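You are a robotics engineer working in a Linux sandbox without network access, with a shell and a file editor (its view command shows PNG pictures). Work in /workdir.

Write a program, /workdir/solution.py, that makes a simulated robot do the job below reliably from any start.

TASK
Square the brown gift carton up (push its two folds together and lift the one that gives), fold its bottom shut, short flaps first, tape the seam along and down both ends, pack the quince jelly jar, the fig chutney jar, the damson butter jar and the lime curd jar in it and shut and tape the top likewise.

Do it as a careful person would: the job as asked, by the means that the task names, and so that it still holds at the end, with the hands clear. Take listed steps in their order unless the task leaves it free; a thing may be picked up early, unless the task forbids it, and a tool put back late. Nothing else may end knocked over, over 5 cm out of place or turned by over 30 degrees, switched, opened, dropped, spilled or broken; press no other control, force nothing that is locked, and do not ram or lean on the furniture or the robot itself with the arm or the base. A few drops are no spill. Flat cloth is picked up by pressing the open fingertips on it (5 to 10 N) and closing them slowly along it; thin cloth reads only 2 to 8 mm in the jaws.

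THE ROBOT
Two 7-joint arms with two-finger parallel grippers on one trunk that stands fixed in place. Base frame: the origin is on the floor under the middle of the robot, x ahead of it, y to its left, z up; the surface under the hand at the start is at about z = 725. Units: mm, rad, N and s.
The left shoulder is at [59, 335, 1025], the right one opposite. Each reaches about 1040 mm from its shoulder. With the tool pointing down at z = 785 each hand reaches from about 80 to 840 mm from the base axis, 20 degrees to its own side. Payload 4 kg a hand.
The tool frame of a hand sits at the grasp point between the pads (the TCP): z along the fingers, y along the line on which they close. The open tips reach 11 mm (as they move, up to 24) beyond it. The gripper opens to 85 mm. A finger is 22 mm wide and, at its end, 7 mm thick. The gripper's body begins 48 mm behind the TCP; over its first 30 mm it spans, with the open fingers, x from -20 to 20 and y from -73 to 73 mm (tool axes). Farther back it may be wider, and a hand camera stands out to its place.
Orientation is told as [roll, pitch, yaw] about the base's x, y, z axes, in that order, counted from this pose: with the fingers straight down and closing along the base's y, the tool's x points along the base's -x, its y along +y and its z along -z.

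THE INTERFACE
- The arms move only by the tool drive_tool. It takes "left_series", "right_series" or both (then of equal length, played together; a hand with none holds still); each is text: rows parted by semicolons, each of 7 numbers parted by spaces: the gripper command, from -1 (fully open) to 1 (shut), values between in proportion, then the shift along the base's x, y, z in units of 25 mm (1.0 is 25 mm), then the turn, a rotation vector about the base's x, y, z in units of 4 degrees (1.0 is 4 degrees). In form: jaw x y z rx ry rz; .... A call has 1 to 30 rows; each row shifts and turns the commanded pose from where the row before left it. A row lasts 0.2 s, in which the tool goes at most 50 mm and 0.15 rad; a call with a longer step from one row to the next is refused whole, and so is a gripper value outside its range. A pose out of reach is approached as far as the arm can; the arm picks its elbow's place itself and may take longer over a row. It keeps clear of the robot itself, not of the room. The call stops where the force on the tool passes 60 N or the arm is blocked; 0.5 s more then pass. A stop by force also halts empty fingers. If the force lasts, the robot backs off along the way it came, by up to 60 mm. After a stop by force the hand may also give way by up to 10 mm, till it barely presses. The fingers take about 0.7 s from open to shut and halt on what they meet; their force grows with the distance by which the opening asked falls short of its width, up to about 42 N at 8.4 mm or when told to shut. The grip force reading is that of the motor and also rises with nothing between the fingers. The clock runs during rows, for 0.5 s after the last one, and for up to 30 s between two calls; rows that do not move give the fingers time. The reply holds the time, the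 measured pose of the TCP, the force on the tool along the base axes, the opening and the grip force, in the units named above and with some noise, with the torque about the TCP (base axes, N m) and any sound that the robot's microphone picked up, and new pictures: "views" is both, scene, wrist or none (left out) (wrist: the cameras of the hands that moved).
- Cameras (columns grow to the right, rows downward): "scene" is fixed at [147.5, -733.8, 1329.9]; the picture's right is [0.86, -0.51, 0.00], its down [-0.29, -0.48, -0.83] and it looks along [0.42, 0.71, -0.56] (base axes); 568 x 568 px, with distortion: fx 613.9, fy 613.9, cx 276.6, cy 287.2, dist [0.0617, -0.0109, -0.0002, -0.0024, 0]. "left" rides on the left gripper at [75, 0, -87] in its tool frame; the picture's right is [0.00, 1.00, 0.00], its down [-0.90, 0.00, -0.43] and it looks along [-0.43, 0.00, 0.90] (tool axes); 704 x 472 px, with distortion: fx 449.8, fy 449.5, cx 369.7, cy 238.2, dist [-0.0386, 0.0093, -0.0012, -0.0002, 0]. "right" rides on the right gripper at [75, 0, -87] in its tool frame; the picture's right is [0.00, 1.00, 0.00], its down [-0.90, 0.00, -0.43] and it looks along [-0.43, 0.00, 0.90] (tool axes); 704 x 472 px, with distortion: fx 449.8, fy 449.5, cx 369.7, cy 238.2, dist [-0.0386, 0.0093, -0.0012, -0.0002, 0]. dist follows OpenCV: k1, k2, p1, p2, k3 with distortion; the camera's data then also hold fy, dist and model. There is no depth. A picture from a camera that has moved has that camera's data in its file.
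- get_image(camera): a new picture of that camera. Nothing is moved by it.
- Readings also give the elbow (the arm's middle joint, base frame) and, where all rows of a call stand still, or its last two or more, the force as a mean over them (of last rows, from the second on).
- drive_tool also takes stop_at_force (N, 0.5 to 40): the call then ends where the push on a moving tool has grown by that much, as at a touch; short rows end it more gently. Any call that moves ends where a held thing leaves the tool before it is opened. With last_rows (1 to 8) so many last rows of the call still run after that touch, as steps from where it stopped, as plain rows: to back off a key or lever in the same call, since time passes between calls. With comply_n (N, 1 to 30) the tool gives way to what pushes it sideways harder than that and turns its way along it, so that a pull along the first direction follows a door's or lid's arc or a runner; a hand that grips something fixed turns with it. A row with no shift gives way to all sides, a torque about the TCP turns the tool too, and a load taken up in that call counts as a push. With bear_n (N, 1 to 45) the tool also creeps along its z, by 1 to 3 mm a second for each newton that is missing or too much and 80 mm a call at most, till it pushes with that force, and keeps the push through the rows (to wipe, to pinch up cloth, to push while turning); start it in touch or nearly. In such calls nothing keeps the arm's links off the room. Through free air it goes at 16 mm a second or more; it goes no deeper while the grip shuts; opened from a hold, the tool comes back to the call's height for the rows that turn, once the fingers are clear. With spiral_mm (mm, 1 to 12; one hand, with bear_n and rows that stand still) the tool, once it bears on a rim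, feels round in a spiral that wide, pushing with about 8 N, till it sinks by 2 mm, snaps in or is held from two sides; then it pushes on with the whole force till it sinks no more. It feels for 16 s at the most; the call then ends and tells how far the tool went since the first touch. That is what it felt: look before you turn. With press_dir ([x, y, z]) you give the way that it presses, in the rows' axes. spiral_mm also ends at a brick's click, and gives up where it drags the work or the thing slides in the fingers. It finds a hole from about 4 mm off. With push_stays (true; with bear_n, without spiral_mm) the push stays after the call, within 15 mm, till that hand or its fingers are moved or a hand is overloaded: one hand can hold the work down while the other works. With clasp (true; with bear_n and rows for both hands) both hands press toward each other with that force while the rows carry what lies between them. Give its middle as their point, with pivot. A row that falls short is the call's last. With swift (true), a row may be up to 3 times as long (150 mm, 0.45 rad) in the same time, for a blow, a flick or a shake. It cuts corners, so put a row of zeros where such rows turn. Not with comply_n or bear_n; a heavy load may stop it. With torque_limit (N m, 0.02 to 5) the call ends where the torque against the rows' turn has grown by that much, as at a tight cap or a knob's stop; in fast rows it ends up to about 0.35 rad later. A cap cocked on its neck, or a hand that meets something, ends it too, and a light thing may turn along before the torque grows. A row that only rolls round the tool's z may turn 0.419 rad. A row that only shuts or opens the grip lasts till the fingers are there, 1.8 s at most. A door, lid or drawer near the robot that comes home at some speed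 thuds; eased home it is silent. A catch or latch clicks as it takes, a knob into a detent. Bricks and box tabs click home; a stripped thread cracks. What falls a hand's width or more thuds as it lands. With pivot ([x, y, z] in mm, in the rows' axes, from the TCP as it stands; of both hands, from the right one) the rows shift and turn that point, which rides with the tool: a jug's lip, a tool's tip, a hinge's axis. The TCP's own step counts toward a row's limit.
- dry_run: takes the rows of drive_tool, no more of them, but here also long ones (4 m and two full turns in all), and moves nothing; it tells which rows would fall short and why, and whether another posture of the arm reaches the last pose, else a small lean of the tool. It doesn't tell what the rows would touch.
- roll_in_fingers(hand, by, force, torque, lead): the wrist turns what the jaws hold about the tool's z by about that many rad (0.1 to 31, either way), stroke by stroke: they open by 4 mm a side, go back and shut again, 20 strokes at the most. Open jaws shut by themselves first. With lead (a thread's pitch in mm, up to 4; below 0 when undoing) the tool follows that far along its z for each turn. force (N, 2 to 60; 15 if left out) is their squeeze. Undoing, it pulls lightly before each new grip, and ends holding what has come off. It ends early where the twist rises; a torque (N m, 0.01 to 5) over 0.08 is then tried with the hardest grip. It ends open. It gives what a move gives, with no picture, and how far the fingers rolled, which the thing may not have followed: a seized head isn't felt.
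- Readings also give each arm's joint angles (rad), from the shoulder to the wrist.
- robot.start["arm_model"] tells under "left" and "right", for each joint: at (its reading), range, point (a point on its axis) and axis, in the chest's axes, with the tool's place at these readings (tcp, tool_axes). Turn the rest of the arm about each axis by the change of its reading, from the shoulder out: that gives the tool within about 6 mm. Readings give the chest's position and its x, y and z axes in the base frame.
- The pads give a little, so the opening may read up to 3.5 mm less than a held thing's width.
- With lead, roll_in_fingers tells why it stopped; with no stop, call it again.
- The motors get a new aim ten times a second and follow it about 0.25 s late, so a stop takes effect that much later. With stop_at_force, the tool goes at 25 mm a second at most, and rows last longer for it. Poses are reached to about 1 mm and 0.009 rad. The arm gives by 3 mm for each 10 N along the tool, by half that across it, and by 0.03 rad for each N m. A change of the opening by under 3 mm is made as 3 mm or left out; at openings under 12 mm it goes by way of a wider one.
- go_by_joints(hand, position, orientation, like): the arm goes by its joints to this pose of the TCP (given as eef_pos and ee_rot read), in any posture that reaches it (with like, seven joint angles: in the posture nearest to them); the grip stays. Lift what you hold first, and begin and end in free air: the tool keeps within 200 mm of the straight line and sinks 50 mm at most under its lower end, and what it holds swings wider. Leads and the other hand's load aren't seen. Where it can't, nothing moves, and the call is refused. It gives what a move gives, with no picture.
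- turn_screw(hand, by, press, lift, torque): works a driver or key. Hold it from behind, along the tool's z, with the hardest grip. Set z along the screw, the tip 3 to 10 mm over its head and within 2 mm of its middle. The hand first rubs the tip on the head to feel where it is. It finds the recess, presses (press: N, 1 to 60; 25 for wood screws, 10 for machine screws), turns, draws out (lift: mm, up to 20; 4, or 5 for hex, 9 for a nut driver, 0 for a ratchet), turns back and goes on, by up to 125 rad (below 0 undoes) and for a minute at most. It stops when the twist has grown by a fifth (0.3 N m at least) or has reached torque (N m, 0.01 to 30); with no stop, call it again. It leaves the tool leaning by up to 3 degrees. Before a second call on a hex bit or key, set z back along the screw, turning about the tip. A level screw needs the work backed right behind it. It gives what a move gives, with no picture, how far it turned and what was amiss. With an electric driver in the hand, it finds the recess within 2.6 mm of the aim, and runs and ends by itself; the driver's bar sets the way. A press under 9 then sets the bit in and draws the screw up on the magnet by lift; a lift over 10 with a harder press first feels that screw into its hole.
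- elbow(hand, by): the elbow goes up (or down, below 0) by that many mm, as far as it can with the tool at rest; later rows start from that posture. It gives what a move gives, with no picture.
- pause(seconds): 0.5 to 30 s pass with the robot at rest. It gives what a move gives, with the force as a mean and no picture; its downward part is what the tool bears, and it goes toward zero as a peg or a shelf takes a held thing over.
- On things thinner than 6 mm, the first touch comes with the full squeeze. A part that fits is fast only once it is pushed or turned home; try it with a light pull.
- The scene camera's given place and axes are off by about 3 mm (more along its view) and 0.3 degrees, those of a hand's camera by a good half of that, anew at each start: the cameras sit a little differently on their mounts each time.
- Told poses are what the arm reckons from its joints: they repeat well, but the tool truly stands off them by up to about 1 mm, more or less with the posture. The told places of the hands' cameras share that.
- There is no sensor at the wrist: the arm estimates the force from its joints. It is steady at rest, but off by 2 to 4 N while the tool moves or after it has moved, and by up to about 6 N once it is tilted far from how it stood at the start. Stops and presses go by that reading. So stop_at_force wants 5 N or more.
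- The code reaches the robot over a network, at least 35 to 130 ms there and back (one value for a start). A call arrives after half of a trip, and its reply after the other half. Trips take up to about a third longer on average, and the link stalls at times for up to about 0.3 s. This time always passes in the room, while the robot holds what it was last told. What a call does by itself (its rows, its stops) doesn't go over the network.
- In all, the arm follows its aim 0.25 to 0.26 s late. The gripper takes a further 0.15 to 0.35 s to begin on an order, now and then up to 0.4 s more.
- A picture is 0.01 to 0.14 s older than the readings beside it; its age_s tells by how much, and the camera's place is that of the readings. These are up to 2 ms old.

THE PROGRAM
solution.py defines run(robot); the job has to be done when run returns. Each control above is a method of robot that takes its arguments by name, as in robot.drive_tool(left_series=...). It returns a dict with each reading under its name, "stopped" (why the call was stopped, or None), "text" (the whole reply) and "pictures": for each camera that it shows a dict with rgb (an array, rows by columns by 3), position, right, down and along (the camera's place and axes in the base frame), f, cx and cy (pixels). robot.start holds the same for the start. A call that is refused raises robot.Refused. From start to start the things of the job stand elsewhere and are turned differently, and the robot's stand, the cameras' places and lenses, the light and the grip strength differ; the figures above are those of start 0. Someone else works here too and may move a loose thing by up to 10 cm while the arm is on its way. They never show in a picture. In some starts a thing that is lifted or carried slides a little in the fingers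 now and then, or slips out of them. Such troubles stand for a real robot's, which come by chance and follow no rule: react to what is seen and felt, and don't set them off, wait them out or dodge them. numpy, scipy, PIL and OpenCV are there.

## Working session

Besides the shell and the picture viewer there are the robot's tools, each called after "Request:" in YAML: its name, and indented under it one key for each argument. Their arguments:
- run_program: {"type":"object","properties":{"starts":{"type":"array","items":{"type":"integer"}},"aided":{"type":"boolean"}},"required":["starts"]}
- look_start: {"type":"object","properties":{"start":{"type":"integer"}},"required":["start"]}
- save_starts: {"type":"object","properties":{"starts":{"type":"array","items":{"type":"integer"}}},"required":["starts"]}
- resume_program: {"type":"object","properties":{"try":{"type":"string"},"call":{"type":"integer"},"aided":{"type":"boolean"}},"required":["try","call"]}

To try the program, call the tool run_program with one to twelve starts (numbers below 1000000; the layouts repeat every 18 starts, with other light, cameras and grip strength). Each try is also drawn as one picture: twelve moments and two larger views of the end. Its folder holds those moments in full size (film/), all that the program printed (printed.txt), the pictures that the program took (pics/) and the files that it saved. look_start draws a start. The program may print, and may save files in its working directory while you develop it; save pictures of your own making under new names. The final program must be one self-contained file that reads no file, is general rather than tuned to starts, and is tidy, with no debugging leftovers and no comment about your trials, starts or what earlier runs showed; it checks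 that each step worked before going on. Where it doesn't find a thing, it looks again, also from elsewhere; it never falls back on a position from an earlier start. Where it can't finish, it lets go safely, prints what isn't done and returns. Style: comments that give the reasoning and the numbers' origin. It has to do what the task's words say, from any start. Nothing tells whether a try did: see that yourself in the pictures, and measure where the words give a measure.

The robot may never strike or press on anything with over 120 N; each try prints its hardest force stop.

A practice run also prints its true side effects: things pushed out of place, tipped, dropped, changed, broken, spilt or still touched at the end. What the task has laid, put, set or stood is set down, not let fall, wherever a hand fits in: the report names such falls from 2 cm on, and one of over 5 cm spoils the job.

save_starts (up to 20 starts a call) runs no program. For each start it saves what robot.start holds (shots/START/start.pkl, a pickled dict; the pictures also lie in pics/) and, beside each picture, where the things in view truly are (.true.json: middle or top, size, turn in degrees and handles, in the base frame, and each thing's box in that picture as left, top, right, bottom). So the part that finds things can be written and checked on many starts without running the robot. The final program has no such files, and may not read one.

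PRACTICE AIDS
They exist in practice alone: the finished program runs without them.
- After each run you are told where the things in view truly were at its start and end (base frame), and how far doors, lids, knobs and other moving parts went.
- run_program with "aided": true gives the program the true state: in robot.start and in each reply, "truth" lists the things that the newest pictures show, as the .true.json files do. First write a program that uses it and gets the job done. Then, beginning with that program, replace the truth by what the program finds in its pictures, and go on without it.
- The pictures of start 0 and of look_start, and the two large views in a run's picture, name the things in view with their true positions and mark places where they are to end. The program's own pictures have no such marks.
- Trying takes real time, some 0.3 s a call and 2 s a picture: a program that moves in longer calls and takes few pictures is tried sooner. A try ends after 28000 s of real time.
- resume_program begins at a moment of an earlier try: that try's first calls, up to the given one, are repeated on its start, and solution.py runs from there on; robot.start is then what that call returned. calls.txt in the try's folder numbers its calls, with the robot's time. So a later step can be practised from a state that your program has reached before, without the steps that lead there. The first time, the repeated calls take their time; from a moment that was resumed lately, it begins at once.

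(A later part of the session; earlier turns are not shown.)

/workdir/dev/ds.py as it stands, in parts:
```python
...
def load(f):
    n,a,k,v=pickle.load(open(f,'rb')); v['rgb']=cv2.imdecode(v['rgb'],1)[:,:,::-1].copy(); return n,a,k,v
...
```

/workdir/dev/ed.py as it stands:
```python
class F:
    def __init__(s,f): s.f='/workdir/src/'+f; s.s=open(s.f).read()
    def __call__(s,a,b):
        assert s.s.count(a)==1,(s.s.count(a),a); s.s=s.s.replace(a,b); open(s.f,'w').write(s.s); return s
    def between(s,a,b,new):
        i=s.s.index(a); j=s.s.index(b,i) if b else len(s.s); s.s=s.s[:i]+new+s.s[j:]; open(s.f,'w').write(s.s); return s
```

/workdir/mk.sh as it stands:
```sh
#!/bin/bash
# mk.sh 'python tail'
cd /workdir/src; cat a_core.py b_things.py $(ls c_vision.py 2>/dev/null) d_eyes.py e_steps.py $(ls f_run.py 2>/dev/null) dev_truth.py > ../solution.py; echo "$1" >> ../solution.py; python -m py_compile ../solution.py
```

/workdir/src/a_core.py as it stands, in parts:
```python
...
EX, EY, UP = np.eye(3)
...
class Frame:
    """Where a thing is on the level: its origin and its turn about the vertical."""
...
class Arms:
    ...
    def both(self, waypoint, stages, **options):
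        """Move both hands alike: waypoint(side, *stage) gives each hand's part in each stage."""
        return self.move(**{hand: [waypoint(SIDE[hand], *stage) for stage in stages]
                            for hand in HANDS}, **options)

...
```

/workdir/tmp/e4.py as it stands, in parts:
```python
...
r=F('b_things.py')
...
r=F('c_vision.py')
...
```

Request:
run_program:
  starts: [31,69,78]
  aided: true

```text
start 31: the program ran to its end; ended at 301 s after 123 calls; force stops 0; side effects: none; picture: runs/059_start31/film.png
truly, at the start (base frame, mm): brown gift carton middle [535.0, -37.0, 727.0], turned -84.0 degrees; quince jelly jar middle [429.0, 274.0, 760.0], turned -110.0 degrees; brown gift carton inside top [493.0, -41.0, 798.0], turned -84.0 degrees; fig chutney jar middle [417.0, 189.0, 760.0], turned -101.0 degrees; damson butter jar middle [518.0, 261.0, 760.0], turned -92.0 degrees; lime curd jar middle [506.0, 176.0, 760.0], turned -83.0 degrees; brown gift carton left bottom flap middle [453.0, -20.0, 733.0], turned to 0.0 degrees (shut 90.0, open 0.0); brown gift carton front bottom flap middle [452.0, -45.0, 727.0], turned to 0.0 degrees (shut 90.0, open 0.0); brown gift carton left wall middle [533.0, -12.0, 733.0], turned to 2.0 degrees (shut 90.0, open 0.0); yellow jar tray middle [468.0, 225.0, 731.0], turned -98.0 degrees; brown gift carton back bottom flap middle [466.0, -185.0, 736.0], turned to 0.0 degrees (shut 90.0, open 0.0); teal shorts middle [660.0, 513.0, 761.0], its own corners (two of the hem, then the upper outer ends) [[621.0, 465.0, 730.0], [731.0, 485.0, 730.0], [748.0, 462.0, 754.0], [618.0, 422.0, 734.0]], the middle of its top edge [746.0, 505.0, 774.0], 20% lying open; brown gift carton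 back wall middle [549.0, -176.0, 736.0], turned to 178.0 degrees (shut 90.0, open 0.0); brown gift carton left top flap middle [612.0, -4.0, 733.0], turned to 0.0 degrees (shut 90.0, open 0.0); brown gift carton front top flap middle [618.0, -29.0, 727.0], turned to 0.0 degrees (shut 90.0, open 0.0); shallow washing tub middle [670.0, 515.0, 743.0], turned 0.0 degrees
truly, at the end (base frame, mm): brown gift carton middle [504.0, -12.0, 727.0], turned -90.0 degrees; quince jelly jar middle [429.0, 274.0, 760.0], turned -110.0 degrees; fig chutney jar middle [417.0, 189.0, 760.0], turned -101.0 degrees; damson butter jar middle [518.0, 261.0, 760.0], turned -92.0 degrees; lime curd jar middle [506.0, 176.0, 760.0], turned -83.0 degrees; brown gift carton back bottom flap middle [419.0, -73.0, 856.0], turned to -0.0 degrees (shut 90.0, open 0.0); brown gift carton back wall middle [503.0, -74.0, 856.0], turned to 116.5 degrees (shut 90.0, open 0.0); brown gift carton back top flap middle [587.0, -75.0, 856.0], turned to 0.0 degrees (shut 90.0, open 0.0); brown gift carton left bottom flap middle [424.0, 54.0, 792.0], turned to -0.0 degrees (shut 90.0, open 0.0); brown gift carton left wall middle [504.0, 54.0, 792.0], turned to 63.5 degrees (shut 90.0, open 0.0); brown gift carton front bottom flap middle [420.0, -11.0, 727.0], turned to 0.0 degrees (shut 90.0, open 0.0); brown gift carton left top flap middle [584.0, 53.0, 792.0], turned to -0.0 degrees (shut 90.0, open 0.0); red tape gun middle [461.0, -350.0, 754.0], turned 1.0 degrees; brown gift carton front top flap middle [587.0, -12.0, 727.0], turned to 0.0 degrees (shut 90.0, open 0.0); yellow jar tray middle [468.0, 225.0, 731.0], turned -98.0 degrees
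truly, parts that move: brown gift carton left bottom flap turns from 90 (shut) to 0 (open) degrees: 0 at the start, 0 to 0 on the way, -0 at the end; brown gift carton front bottom flap turns from 90 (shut) to 0 (open) degrees: 0 at the start, 0 to 0 on the way, 0 at the end; brown gift carton left wall turns from 90 (shut) to 0 (open) degrees: 2 at the start, 2 to 123.7 on the way, 63.5 at the end; brown gift carton back bottom flap turns from 90 (shut) to 0 (open) degrees: 0 at the start, 0 to 0 on the way, -0 at the end; brown gift carton back wall turns from 90 (shut) to 0 (open) degrees: 178 at the start, 56.3 to 178 on the way, 116.5 at the end; brown gift carton left top flap turns from 90 (shut) to 0 (open) degrees: 0 at the start, 0 to 0 on the way, -0 at the end; brown gift carton front top flap turns from 90 (shut) to 0 (open) degrees: 0 at the start, 0 to 0 on the way, 0 at the end; brown gift carton right wall turns from 90 (shut) to 0 (open) degrees: 2 at the start, 2 to 63.5 on the way, 63.5 at the end
stand it bottom up: the left hand did not get to its aim
stand it bottom up: the left hand did not get to its aim
stand it bottom up: the left hand did not get to its aim
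stand it bottom up: the left hand did not get to its aim
stand it bottom up: the left hand did not get to its aim
stand it bottom up: the left hand did not get to its aim
Not done: stand it bottom up; shut and tape the bottom; turn the carton over; spread its top flaps; pack the quince jelly jar; pack the fig chutney jar; pack the damson butter jar; pack the lime curd jar; shut and tape the top

start 69: the program ran to its end; ended at 1233 s after 532 calls; force stops 0; side effects: none; picture: runs/059_start69/film.png
truly, at the start (base frame, mm): brown gift carton middle [444.0, -229.0, 727.0], turned -91.0 degrees; quince jelly jar middle [600.0, -14.0, 760.0], turned 96.0 degrees; brown gift carton inside top [402.0, -228.0, 798.0], turned -91.0 degrees; fig chutney jar middle [574.0, 68.0, 760.0], turned 105.0 degrees; damson butter jar middle [514.0, -42.0, 760.0], turned 114.0 degrees; lime curd jar middle [488.0, 40.0, 760.0], turned 123.0 degrees; yellow jar tray middle [544.0, 13.0, 731.0], turned 108.0 degrees; brown gift carton back top flap middle [524.0, -371.0, 736.0], turned to 0.0 degrees (shut 90.0, open 0.0); teal shorts middle [611.0, 363.0, 761.0], its own corners (two of the hem, then the upper outer ends) [[571.0, 315.0, 730.0], [681.0, 335.0, 730.0], [698.0, 312.0, 754.0], [568.0, 271.0, 734.0]], the middle of its top edge [696.0, 355.0, 774.0], 20% lying open; brown gift carton back wall middle [441.0, -369.0, 736.0], turned to 178.0 degrees (shut 90.0, open 0.0); brown gift carton left top flap middle [524.0, -206.0, 733.0], turned to 0.0 degrees (shut 90.0, open 0.0); brown gift carton front top flap middle [528.0, -231.0, 727.0], turned to 0.0 degrees (shut 90.0, open 0.0); brown gift carton left wall middle [444.0, -204.0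, 733.0], turned to 2.0 degrees (shut 90.0, open 0.0); brown gift carton right top flap middle [520.0, -396.0, 729.0], turned to -0.0 degrees (shut 90.0, open 0.0); brown gift carton right wall middle [440.0, -394.0, 729.0], turned to 2.0 degrees (shut 90.0, open 0.0); shallow washing tub middle [620.0, 365.0, 743.0], turned 0.0 degrees
truly, at the end (base frame, mm): brown gift carton middle [471.0, -292.0, 775.0], turned 179.0 degrees; lime curd jar middle [424.0, -219.0, 763.0], turned 122.0 degrees; brown gift carton front top flap middle [471.0, -256.0, 823.0], turned to 90.3 degrees (shut 90.0, open 0.0); brown gift carton left top flap middle [530.0, -222.0, 819.0], turned to 90.0 degrees (shut 90.0, open 0.0); brown gift carton right top flap middle [407.0, -218.0, 819.0], turned to 90.0 degrees (shut 90.0, open 0.0); red tape gun middle [412.0, -551.0, 754.0], turned -2.0 degrees; brown gift carton back top flap middle [466.0, -184.0, 823.0], turned to 90.3 degrees (shut 90.0, open 0.0); brown gift carton left wall middle [565.0, -221.0, 775.0], turned to 87.3 degrees (shut 90.0, open 0.0); brown gift carton right wall middle [372.0, -219.0, 775.0], turned to 87.3 degrees (shut 90.0, open 0.0); yellow jar tray middle [544.0, 13.0, 731.0], turned 108.0 degrees; brown gift carton back wall middle [466.0, -148.0, 775.0], turned to 92.7 degrees (shut 90.0, open 0.0); teal shorts middle [611.0, 363.0, 761.0], its own corners (two of the hem, then the upper outer ends) [[571.0, 315.0, 730.0], [681.0, 335.0, 730.0], [698.0, 312.0, 754.0], [568.0, 271.0, 734.0]], the middle of its top edge [696.0, 355.0, 774.0], 20% lying open; brown gift carton back bottom flap middle [466.0, -184.0, 727.0], turned to 90.0 degrees (shut 90.0, open 0.0); shallow washing tub middle [620.0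, 365.0, 743.0], turned 0.0 degrees; parcel leaflet middle [792.0, -258.0, 858.0], turned -88.0 degrees
truly, parts that move: brown gift carton back top flap turns from 90 (shut) to 0 (open) degrees: 0 at the start, -64.6 to 90.3 on the way, 90.3 at the end; brown gift carton back wall turns from 90 (shut) to 0 (open) degrees: 178 at the start, 45 to 178 on the way, 92.7 at the end; brown gift carton left top flap turns from 90 (shut) to 0 (open) degrees: 0 at the start, 0 to 98.9 on the way, 90 at the end; brown gift carton front top flap turns from 90 (shut) to 0 (open) degrees: 0 at the start, -65.8 to 90.6 on the way, 90.3 at the end; brown gift carton left wall turns from 90 (shut) to 0 (open) degrees: 2 at the start, 2 to 135 on the way, 87.3 at the end; brown gift carton right top flap turns from 90 (shut) to 0 (open) degrees: -0 at the start, -0 to 98.7 on the way, 90 at the end; brown gift carton right wall turns from 90 (shut) to 0 (open) degrees: 2 at the start, 2 to 135 on the way, 87.3 at the end; brown gift carton back bottom flap turns from 90 (shut) to 0 (open) degrees: 0 at the start, -4.4 to 90.3 on the way, 90 at the end
The carton is packed, shut and taped.

start 78: the program ran to its end; ended at 1205 s after 552 calls; force stops 0; side effects: none; picture: runs/059_start78/film.png
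truly, at the start (base frame, mm): brown gift carton middle [517.0, -225.0, 727.0], turned -102.0 degrees; quince jelly jar middle [370.0, 78.0, 760.0], turned -7.0 degrees; brown gift carton inside top [476.0, -216.0, 798.0], turned -102.0 degrees; fig chutney jar middle [455.0, 86.0, 760.0], turned 2.0 degrees; damson butter jar middle [362.0, 168.0, 760.0], turned 11.0 degrees; lime curd jar middle [448.0, 175.0, 760.0], turned 20.0 degrees; brown gift carton left wall middle [522.0, -201.0, 733.0], turned to 2.0 degrees (shut 90.0, open 0.0); brown gift carton left bottom flap middle [444.0, -184.0, 733.0], turned to 0.0 degrees (shut 90.0, open 0.0); yellow jar tray middle [409.0, 127.0, 731.0], turned 5.0 degrees; brown gift carton left top flap middle [600.0, -218.0, 733.0], turned to 0.0 degrees (shut 90.0, open 0.0); brown gift carton front bottom flap middle [435.0, -207.0, 727.0], turned to 0.0 degrees (shut 90.0, open 0.0); brown gift carton front top flap middle [599.0, -243.0, 727.0], turned to 0.0 degrees (shut 90.0, open 0.0); teal shorts middle [661.0, 363.0, 761.0], its own corners (two of the hem, then the upper outer ends) [[621.0, 315.0, 730.0], [731.0, 335.0, 730.0], [748.0, 312.0, 754.0], [618.0, 271.0, 734.0]], the middle of its top edge [746.0, 355.0, 774.0], 20% lying open; brown gift carton back wall middle [487.0, -362.0, 736.0], turned to 178.0 degrees (shut 90.0, open 0.0); brown gift carton back bottom flap middle [405.0, -344.0, 736.0], turned to 0.0 degrees (shut 90.0, open 0.0); brown gift carton back top flap middle [569.0, -380.0, 736.0], turned to 0.0 degrees (shut 90.0, open 0.0)
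truly, at the end (base frame, mm): brown gift carton middle [483.0, -272.0, 775.0], turned -180.0 degrees; lime curd jar middle [436.0, -201.0, 763.0], turned 18.0 degrees; brown gift carton front top flap middle [483.0, -237.0, 823.0], turned to 90.3 degrees (shut 90.0, open 0.0); brown gift carton left top flap middle [541.0, -202.0, 819.0], turned to 89.9 degrees (shut 90.0, open 0.0); brown gift carton right top flap middle [418.0, -199.0, 819.0], turned to 89.9 degrees (shut 90.0, open 0.0); yellow jar tray middle [409.0, 127.0, 731.0], turned 5.0 degrees; red tape gun middle [463.0, -587.0, 754.0], turned 5.0 degrees; brown gift carton back top flap middle [476.0, -164.0, 823.0], turned to 90.3 degrees (shut 90.0, open 0.0); brown gift carton right wall middle [383.0, -201.0, 775.0], turned to 87.2 degrees (shut 90.0, open 0.0); brown gift carton left wall middle [576.0, -200.0, 775.0], turned to 87.2 degrees (shut 90.0, open 0.0); brown gift carton back wall middle [476.0, -129.0, 775.0], turned to 92.8 degrees (shut 90.0, open 0.0); teal shorts middle [661.0, 363.0, 761.0], its own corners (two of the hem, then the upper outer ends) [[621.0, 315.0, 730.0], [731.0, 335.0, 730.0], [748.0, 312.0, 754.0], [618.0, 271.0, 734.0]], the middle of its top edge [746.0, 355.0, 774.0], 20% lying open
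truly, parts that move: brown gift carton left wall turns from 90 (shut) to 0 (open) degrees: 2 at the start, 2 to 135 on the way, 87.2 at the end; brown gift carton left bottom flap turns from 90 (shut) to 0 (open) degrees: 0 at the start, 0 to 99.5 on the way, 89.7 at the end; brown gift carton left top flap turns from 90 (shut) to 0 (open) degrees: 0 at the start, 0 to 97.8 on the way, 89.9 at the end; brown gift carton front bottom flap turns from 90 (shut) to 0 (open) degrees: 0 at the start, -1.5 to 90.6 on the way, 90 at the end; brown gift carton front top flap turns from 90 (shut) to 0 (open) degrees: 0 at the start, -66.5 to 90.5 on the way, 90.3 at the end; brown gift carton back wall turns from 90 (shut) to 0 (open) degrees: 178 at the start, 45 to 178 on the way, 92.8 at the end; brown gift carton back bottom flap turns from 90 (shut) to 0 (open) degrees: 0 at the start, -3.4 to 90.3 on the way, 90 at the end; brown gift carton back top flap turns from 90 (shut) to 0 (open) degrees: 0 at the start, -64.8 to 90.3 on the way, 90.3 at the end
The carton is packed, shut and taped.
```

```bash
cd /workdir; grep -n '==' runs/059_start31/log.txt | head; awk '/== \(.stand_up/{f=1} f' runs/059_start31/log.txt | head -24 | cut -c1-330; head -12 runs/059_start31/log.txt | cut -c1-200; grep '#' runs/059_start31/log.txt | cut -c1-150 | head -20
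```

```text
1:== ('survey', None) 0
28:== ('square_up', None) 13
83:== ('stand_up', None) 63
93:== ('let_go', None) 71
96:== ('stand_up', None) 73
106:== ('let_go', None) 81
109:== ('stand_up', None) 83
119:== ('let_go', None) 91
122:== ('stand_up', None) 93
132:== ('let_go', None) 101
== ('stand_up', None) 63
[64] 141 rest:859 L(450,150,1080) F-1,1,0 w0.0 R*(479,-430,1080) F-0,2,-0 w85.1 Ty-0.07
[65] 143 rest:859 L(450,150,1080) F1,2,1 w0.0 R*(480,-430,1080) F-1,1,-0 w85.1 Ty-0.12
[66] 144 rest:860 L*(450,150,1080) F1,2,1 w0.0 R(480,-430,1080) F-1,1,-0 w85.1 Ty-0.13
[67] 144 rest:860 L*(450,150,1080) F1,2,1 w0.0 R(480,-430,1080) F-1,1,-0 w85.1 Ty-0.12
[68] 147 look_at_tube:919 L(450,150,1080) F-1,0,0 w0.0 R*(502,-107,1139) F0,-1,-0 w85.1 Ty-0.12
#10 find_tube [502.6, -75.0, 856.1] -0.5 corner 64 0.96 ERR [-0.4, -0.5, 0.1] 0.0
[69] 151 stand_up:1030 L(450,150,1080) F0,1,1 w0.0 R*(480,-429,1080) F1,-1,0 w85.1 Ty0.03
[70] 153 stand_up:1030 L(450,150,1080) F0,1,-0 w0.0 R*(480,-430,1080) F0,1,0 w85.1 Ty0.15
[71] 158 stand_up:1039 L*(373,-91,1005) F1,2,4 w60.0 R(480,-430,1080) F-0,-0,-2 w85.1 Ty0.11 left hand out of reach, approached as far as the arm can: row 15 (row 15: joint 4 at its end (1 is at the shoulder); short by 11.0 mm and 0.07 rad)
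== ('let_go', None) 71
[72] 160 let_go:870 L*(374,-92,1005) F-0,2,2 w75.2 R(480,-430,1080) F-0,0,-2 w85.1 Ty0.12
[73] 161 let_go:870 L(374,-92,1005) F-0,2,2 w75.2 R*(480,-430,1080) F-0,-0,-2 w85.1 Ty0.12
== ('stand_up', None) 73
[74] 162 rest:859 L(374,-92,1005) F-0,2,2 w75.2 R*(480,-430,1080) F-0,-0,-1 w85.1 Ty-0.18
[75] 163 rest:859 L(374,-92,1005) F-0,2,2 w75.2 R*(480,-430,1080) F0,-0,-0 w85.1 Ty-0.09
[76] 164 rest:860 L*(375,-89,1006) F2,1,1 w75.2 R(480,-430,1080) F0,0,-0 w85.1 Ty0.02 left hand out of reach, approached as far as the arm can: row 2 (row 2: joint 4 at its end (1 is at the shoulder); short by 35.0 mm and 0.0 rad)
[77] 173 rest:860 L*(450,150,1080) F-0,0,-1 w75.2 R(480,-430,1080) F-1,-0,0 w85.1 Ty-0.16
[78] 176 look_at_tube:919 L(450,151,1080) F-1,0,-1 w75.2 R*(502,-107,1139) F-1,-0,0 w85.1 Ty-0.22
#11 find_tube [502.1, -75.5, 856.0] -0.5 corner 64 0.94 ERR [-0.9, -1.0, -0.0] 0.0
[79] 179 stand_up:1030 L(450,150,1080) F-0,-0,1 w75.2 R*(480,-431,1080) F1,1,-0 w85.1 Ty-0.01
[80] 180 stand_up:1030 L(450,151,1080) F-0,1,-2 w75.2 R*(480,-430,1080) F0,1,-1 w85.1 Ty0.15
[81] 185 stand_up:1039 L*(371,-92,1004) F0,1,1 w60.0 R(480,-430,1080) F-1,-1,-0 w85.1 Ty-0.1 left hand out of reach, approached as far as the arm can: row 15 (row 15: joint 4, 6 at its end (1 is at the shoulder); short by 8.0 mm and 0.052 rad)
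== ('let_go', None) 81
== ('survey', None) 0
[1] 4 rest:859 L(553,337,987) F0,-0,-1 w85.1 R*(480,-430,1080) F-1,1,0 w85.1 Ty-0.32
[2] 18 rest:859 L(553,337,987) F0,0,-2 w85.1 R*(480,-430,1079) F0,2,-1 w85.1 Ty0.21
[3] 20 rest:860 L*(450,150,1080) F0,1,-1 w85.1 R(480,-430,1079) F1,1,-0 w85.1 Ty0.21
[4] 26 rest:860 L*(450,150,1080) F0,0,-0 w85.1 R(480,-430,1079) F1,1,-0 w85.1 Ty0.26
[5] 27 survey:878 L*(500,154,1094) F-1,1,-0 w85.1 R(480,-430,1079) F-1,-0,-0 w85.1 Ty-0.29
#1 find_jar quince jelly [428.9, 273.8, 791.0] 0.4  0.94 ERR [-0.1, -0.2, 0.0] 0.4
#1 find_jar fig chutney [416.8, 187.3, 791.0] -0.3  0.96 ERR [-0.2, -1.7, 0.0] -0.3
#1 find_jar damson butter [518.2, 259.8, 791.0] 0.2  1.0 ERR [0.2, -1.2, 0.0] 0.2
#1 find_jar lime curd [505.7, 175.0, 791.0] -0.1  1.0 ERR [-0.3, -1.0, 0.0] -0.1
#1 find_tray [467.6, 223.0, 737.0] 81.7  1.0 0.94 0.96 1.0 1.0 
[6] 29 survey:878 L*(468,267,1094) F1,0,-0 w85.1 R(480,-430,1079) F-1,-0,-1 w85.1 Ty-0.07
#1 find_jar quince jelly [428.9, 273.8, 791.0] 0.4  0.94 ERR [-0.1, -0.2, 0.0] 0.4
#1 find_jar fig chutney [416.8, 187.3, 791.0] -0.3  0.96 ERR [-0.2, -1.7, 0.0] -0.3
#1 find_jar damson butter [518.2, 259.8, 791.0] 0.2  1.0 ERR [0.2, -1.2, 0.0] 0.2
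#1 find_jar lime curd [505.7, 175.0, 791.0] -0.1  1.0 ERR [-0.3, -1.0, 0.0] -0.1
#1 find_tray [467.6, 223.0, 737.0] 81.7  1.0 0.94 0.96 1.0 1.0 
#2 find_jar quince jelly [428.9, 272.4, 791.0] -0.6  1.0 ERR [-0.1, -1.6, 0.0] -0.6
#2 find_jar fig chutney [416.5, 186.5, 791.0] 0.2  0.99 ERR [-0.5, -2.5, 0.0] 0.2
#2 find_jar damson butter [518.3, 258.7, 791.0] 0.6  1.0 ERR [0.3, -2.3, 0.0] 0.6
#2 find_jar lime curd [505.9, 173.3, 791.0] 0.1  1.0 ERR [-0.1, -2.7, 0.0] 0.1
#2 find_tray [467.5, 222.5, 737.0] 81.7  1.0 1.0 0.99 1.0 1.0 
#3 find_gun [461.4, -348.8, 754.0] 0.7  0.78 ERR [0.4, -0.8, 0.0] -0.3
#4 find_gun [460.7, -349.2, 754.0] 1.3  0.93 ERR [-0.3, -1.2, 0.0] 0.3
#5 find_gun [462.4, -348.7, 754.0] 1.5  0.91 ERR [1.4, -0.7, 0.0] 0.5
#6 find_flat [541.1, -109.4, 725.0] 5.6  0.89 ERR [-1.2, -2.8, 0.0] -0.4
#7 find_flat [540.2, -109.7, 725.0] 5.7  0.91 ERR [-2.1, -3.1, 0.0] -0.3
#8 find_flat [502.4, -82.9, 725.0] -0.5  0.88 ERR [-1.6, -2.9, 0.0] -0.5
#9 find_tube [502.6, -75.6, 856.1] -0.6 corner 64 0.95 ERR [-0.4, -1.1, 0.1] 0.0
#10 find_tube [502.6, -75.0, 856.1] -0.5 corner 64 0.96 ERR [-0.4, -0.5, 0.1] 0.0
#11 find_tube [502.1, -75.5, 856.0] -0.5 corner 64 0.94 ERR [-0.9, -1.0, -0.0] 0.0
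#12 find_tube [502.3, -75.0, 856.0] -0.6 corner 64 0.95 ERR [-0.7, -0.5, 0.0] 0.0
```

```bash
cd /workdir; cat > dev/mv.py <<'E'
import pickle,glob,numpy as np,os,sys
for d in sorted(glob.glob(sys.argv[1])):
    last={}; out=[]
    for f in sorted(glob.glob(d+'/look_*.pkl')):
        n,a,k,v=pickle.load(open(f,'rb')); T=v.get('truth') or {}
        for name,t in T.items():
            if name.endswith(('jar','gun','tray','gift carton')):
                c=np.array(t['centre'])
                if name in last and np.linalg.norm((c-last[name][0])[:2])>12:
                    packed=name.endswith('jar') and c[2]>762
                    if not packed and not(name.endswith('carton') and (n!=last[name][1] or a!=last[name][2])): out.append(f"{f[-6:-4]}:{n[5:]}:{name.split()[0]}{np.round(c-last[name][0])[:2].astype(int).tolist()}")
                last[name]=(c,n,a)
    if last: print(d[5:],*out)
E
python dev/mv.py 'runs/05[3-79]_*' 2>&1 | cut -c1-220
```

```text
053_start2
053_start36
055_start0 06:flat:brown[-28, 14] 38:box:quince[-58, -397] 41:box:fig[-5, -257]
055_start2 30:box:quince[39, -405] 33:box:fig[121, -316] 39:box:lime[135, -153]
055_start3 08:flat:brown[129, 37] 16:gun:red[15, -9] 22:tape:red[64, -23] 30:box:quince[-72, -461] 33:box:fig[8, -358]
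056_start25 08:flat:brown[31, -3] 29:box:quince[-48, -383] 32:box:fig[-70, -388]
056_start26 07:flat:brown[28, 51] 28:box:quince[-3, -394] 31:box:fig[20, -241]
056_start27 07:flat:brown[-13, 12] 25:gun:red[180, 50] 38:jar:red[-178, -52] 46:box:quince[-89, -417] 49:box:fig[-94, -252]
056_start28 13:flat:brown[-10, 20] 34:box:quince[-11, -312] 37:box:fig[8, -326]
056_start29 27:box:quince[-56, -398] 30:box:fig[-97, -245]
056_start31 08:flat:brown[18, -50] 20:gun:red[-32, -47]
056_start32
056_start34 08:flat:brown[-37, 20] 26:gun:red[83, 12]
056_start35
057_start31 07:flat:brown[15, 8] 15:gun:red[-8, -11] 22:tape:red[-120, -10] 37:tape:red[-108, -6]
057_start32 07:flat:brown[22, 20] 29:box:quince[-22, -363] 32:box:fig[-43, -204]
057_start34 08:flat:brown[-37, 20] 30:box:quince[-80, -407] 33:box:fig[-88, -246]
057_start35 07:flat:brown[21, -5] 29:box:quince[41, -395] 32:box:fig[69, -241]
057_start66 07:flat:brown[-94, 24] 29:box:quince[-58, -324] 33:box:fig[-117, -313]
057_start69 08:flat:brown[102, 0] 32:box:quince[-140, -238] 35:box:fig[-110, -250] 38:box:quince[-8, -17] 38:box:fig[-6, -17] 58:box:brown[15, 19] 58:box:quince[13, 16] 58:box:fig[11, 16]
057_start73 08:flat:brown[-81, 25] 30:box:quince[-137, -364] 33:box:fig[-53, -298]
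057_start76 08:flat:brown[80, 52] 30:box:quince[121, -379] 33:box:fig[70, -232]
057_start77 30:box:quince[34, -353] 33:box:fig[-46, -311]
057_start78 30:box:quince[97, -313] 33:box:fig[11, -250]
059_start31 08:flat:brown[-31, 27]
059_start69 08:flat:brown[103, 1] 31:box:quince[-131, -242] 34:box:fig[-105, -252]
059_start78 19:gun:red[116, 17] 24:gun:red[-116, -17] 36:box:quince[109, -314] 39:box:fig[22, -251]
```

```bash
cd /workdir; cat > tmp/e5.py <<'E'
exec(open('/workdir/dev/ed.py').read()); r=F('e_steps.py')
r('''            arms.both(opened, np.linspace(before, stage, 5)[1:], step=8, rest=1)
''','''            arms.both(opened, np.linspace(before, stage, 5)[1:], step=8, rest=1)
            # As it grows narrower, it is eased to where the left elbow has room to take its flap.
            flat = self.carton = Frame(flat.origin - EY * np.clip(flat.origin[1] + 150, 0, 10), flat.yaw)
''')
r("# Within this patch both arms reach the folds, and the left one the lying tube's flap.","# Within this patch both arms reach the folds.")
E
python tmp/e5.py; ./mk.sh ''
```

```text
(no output)
```

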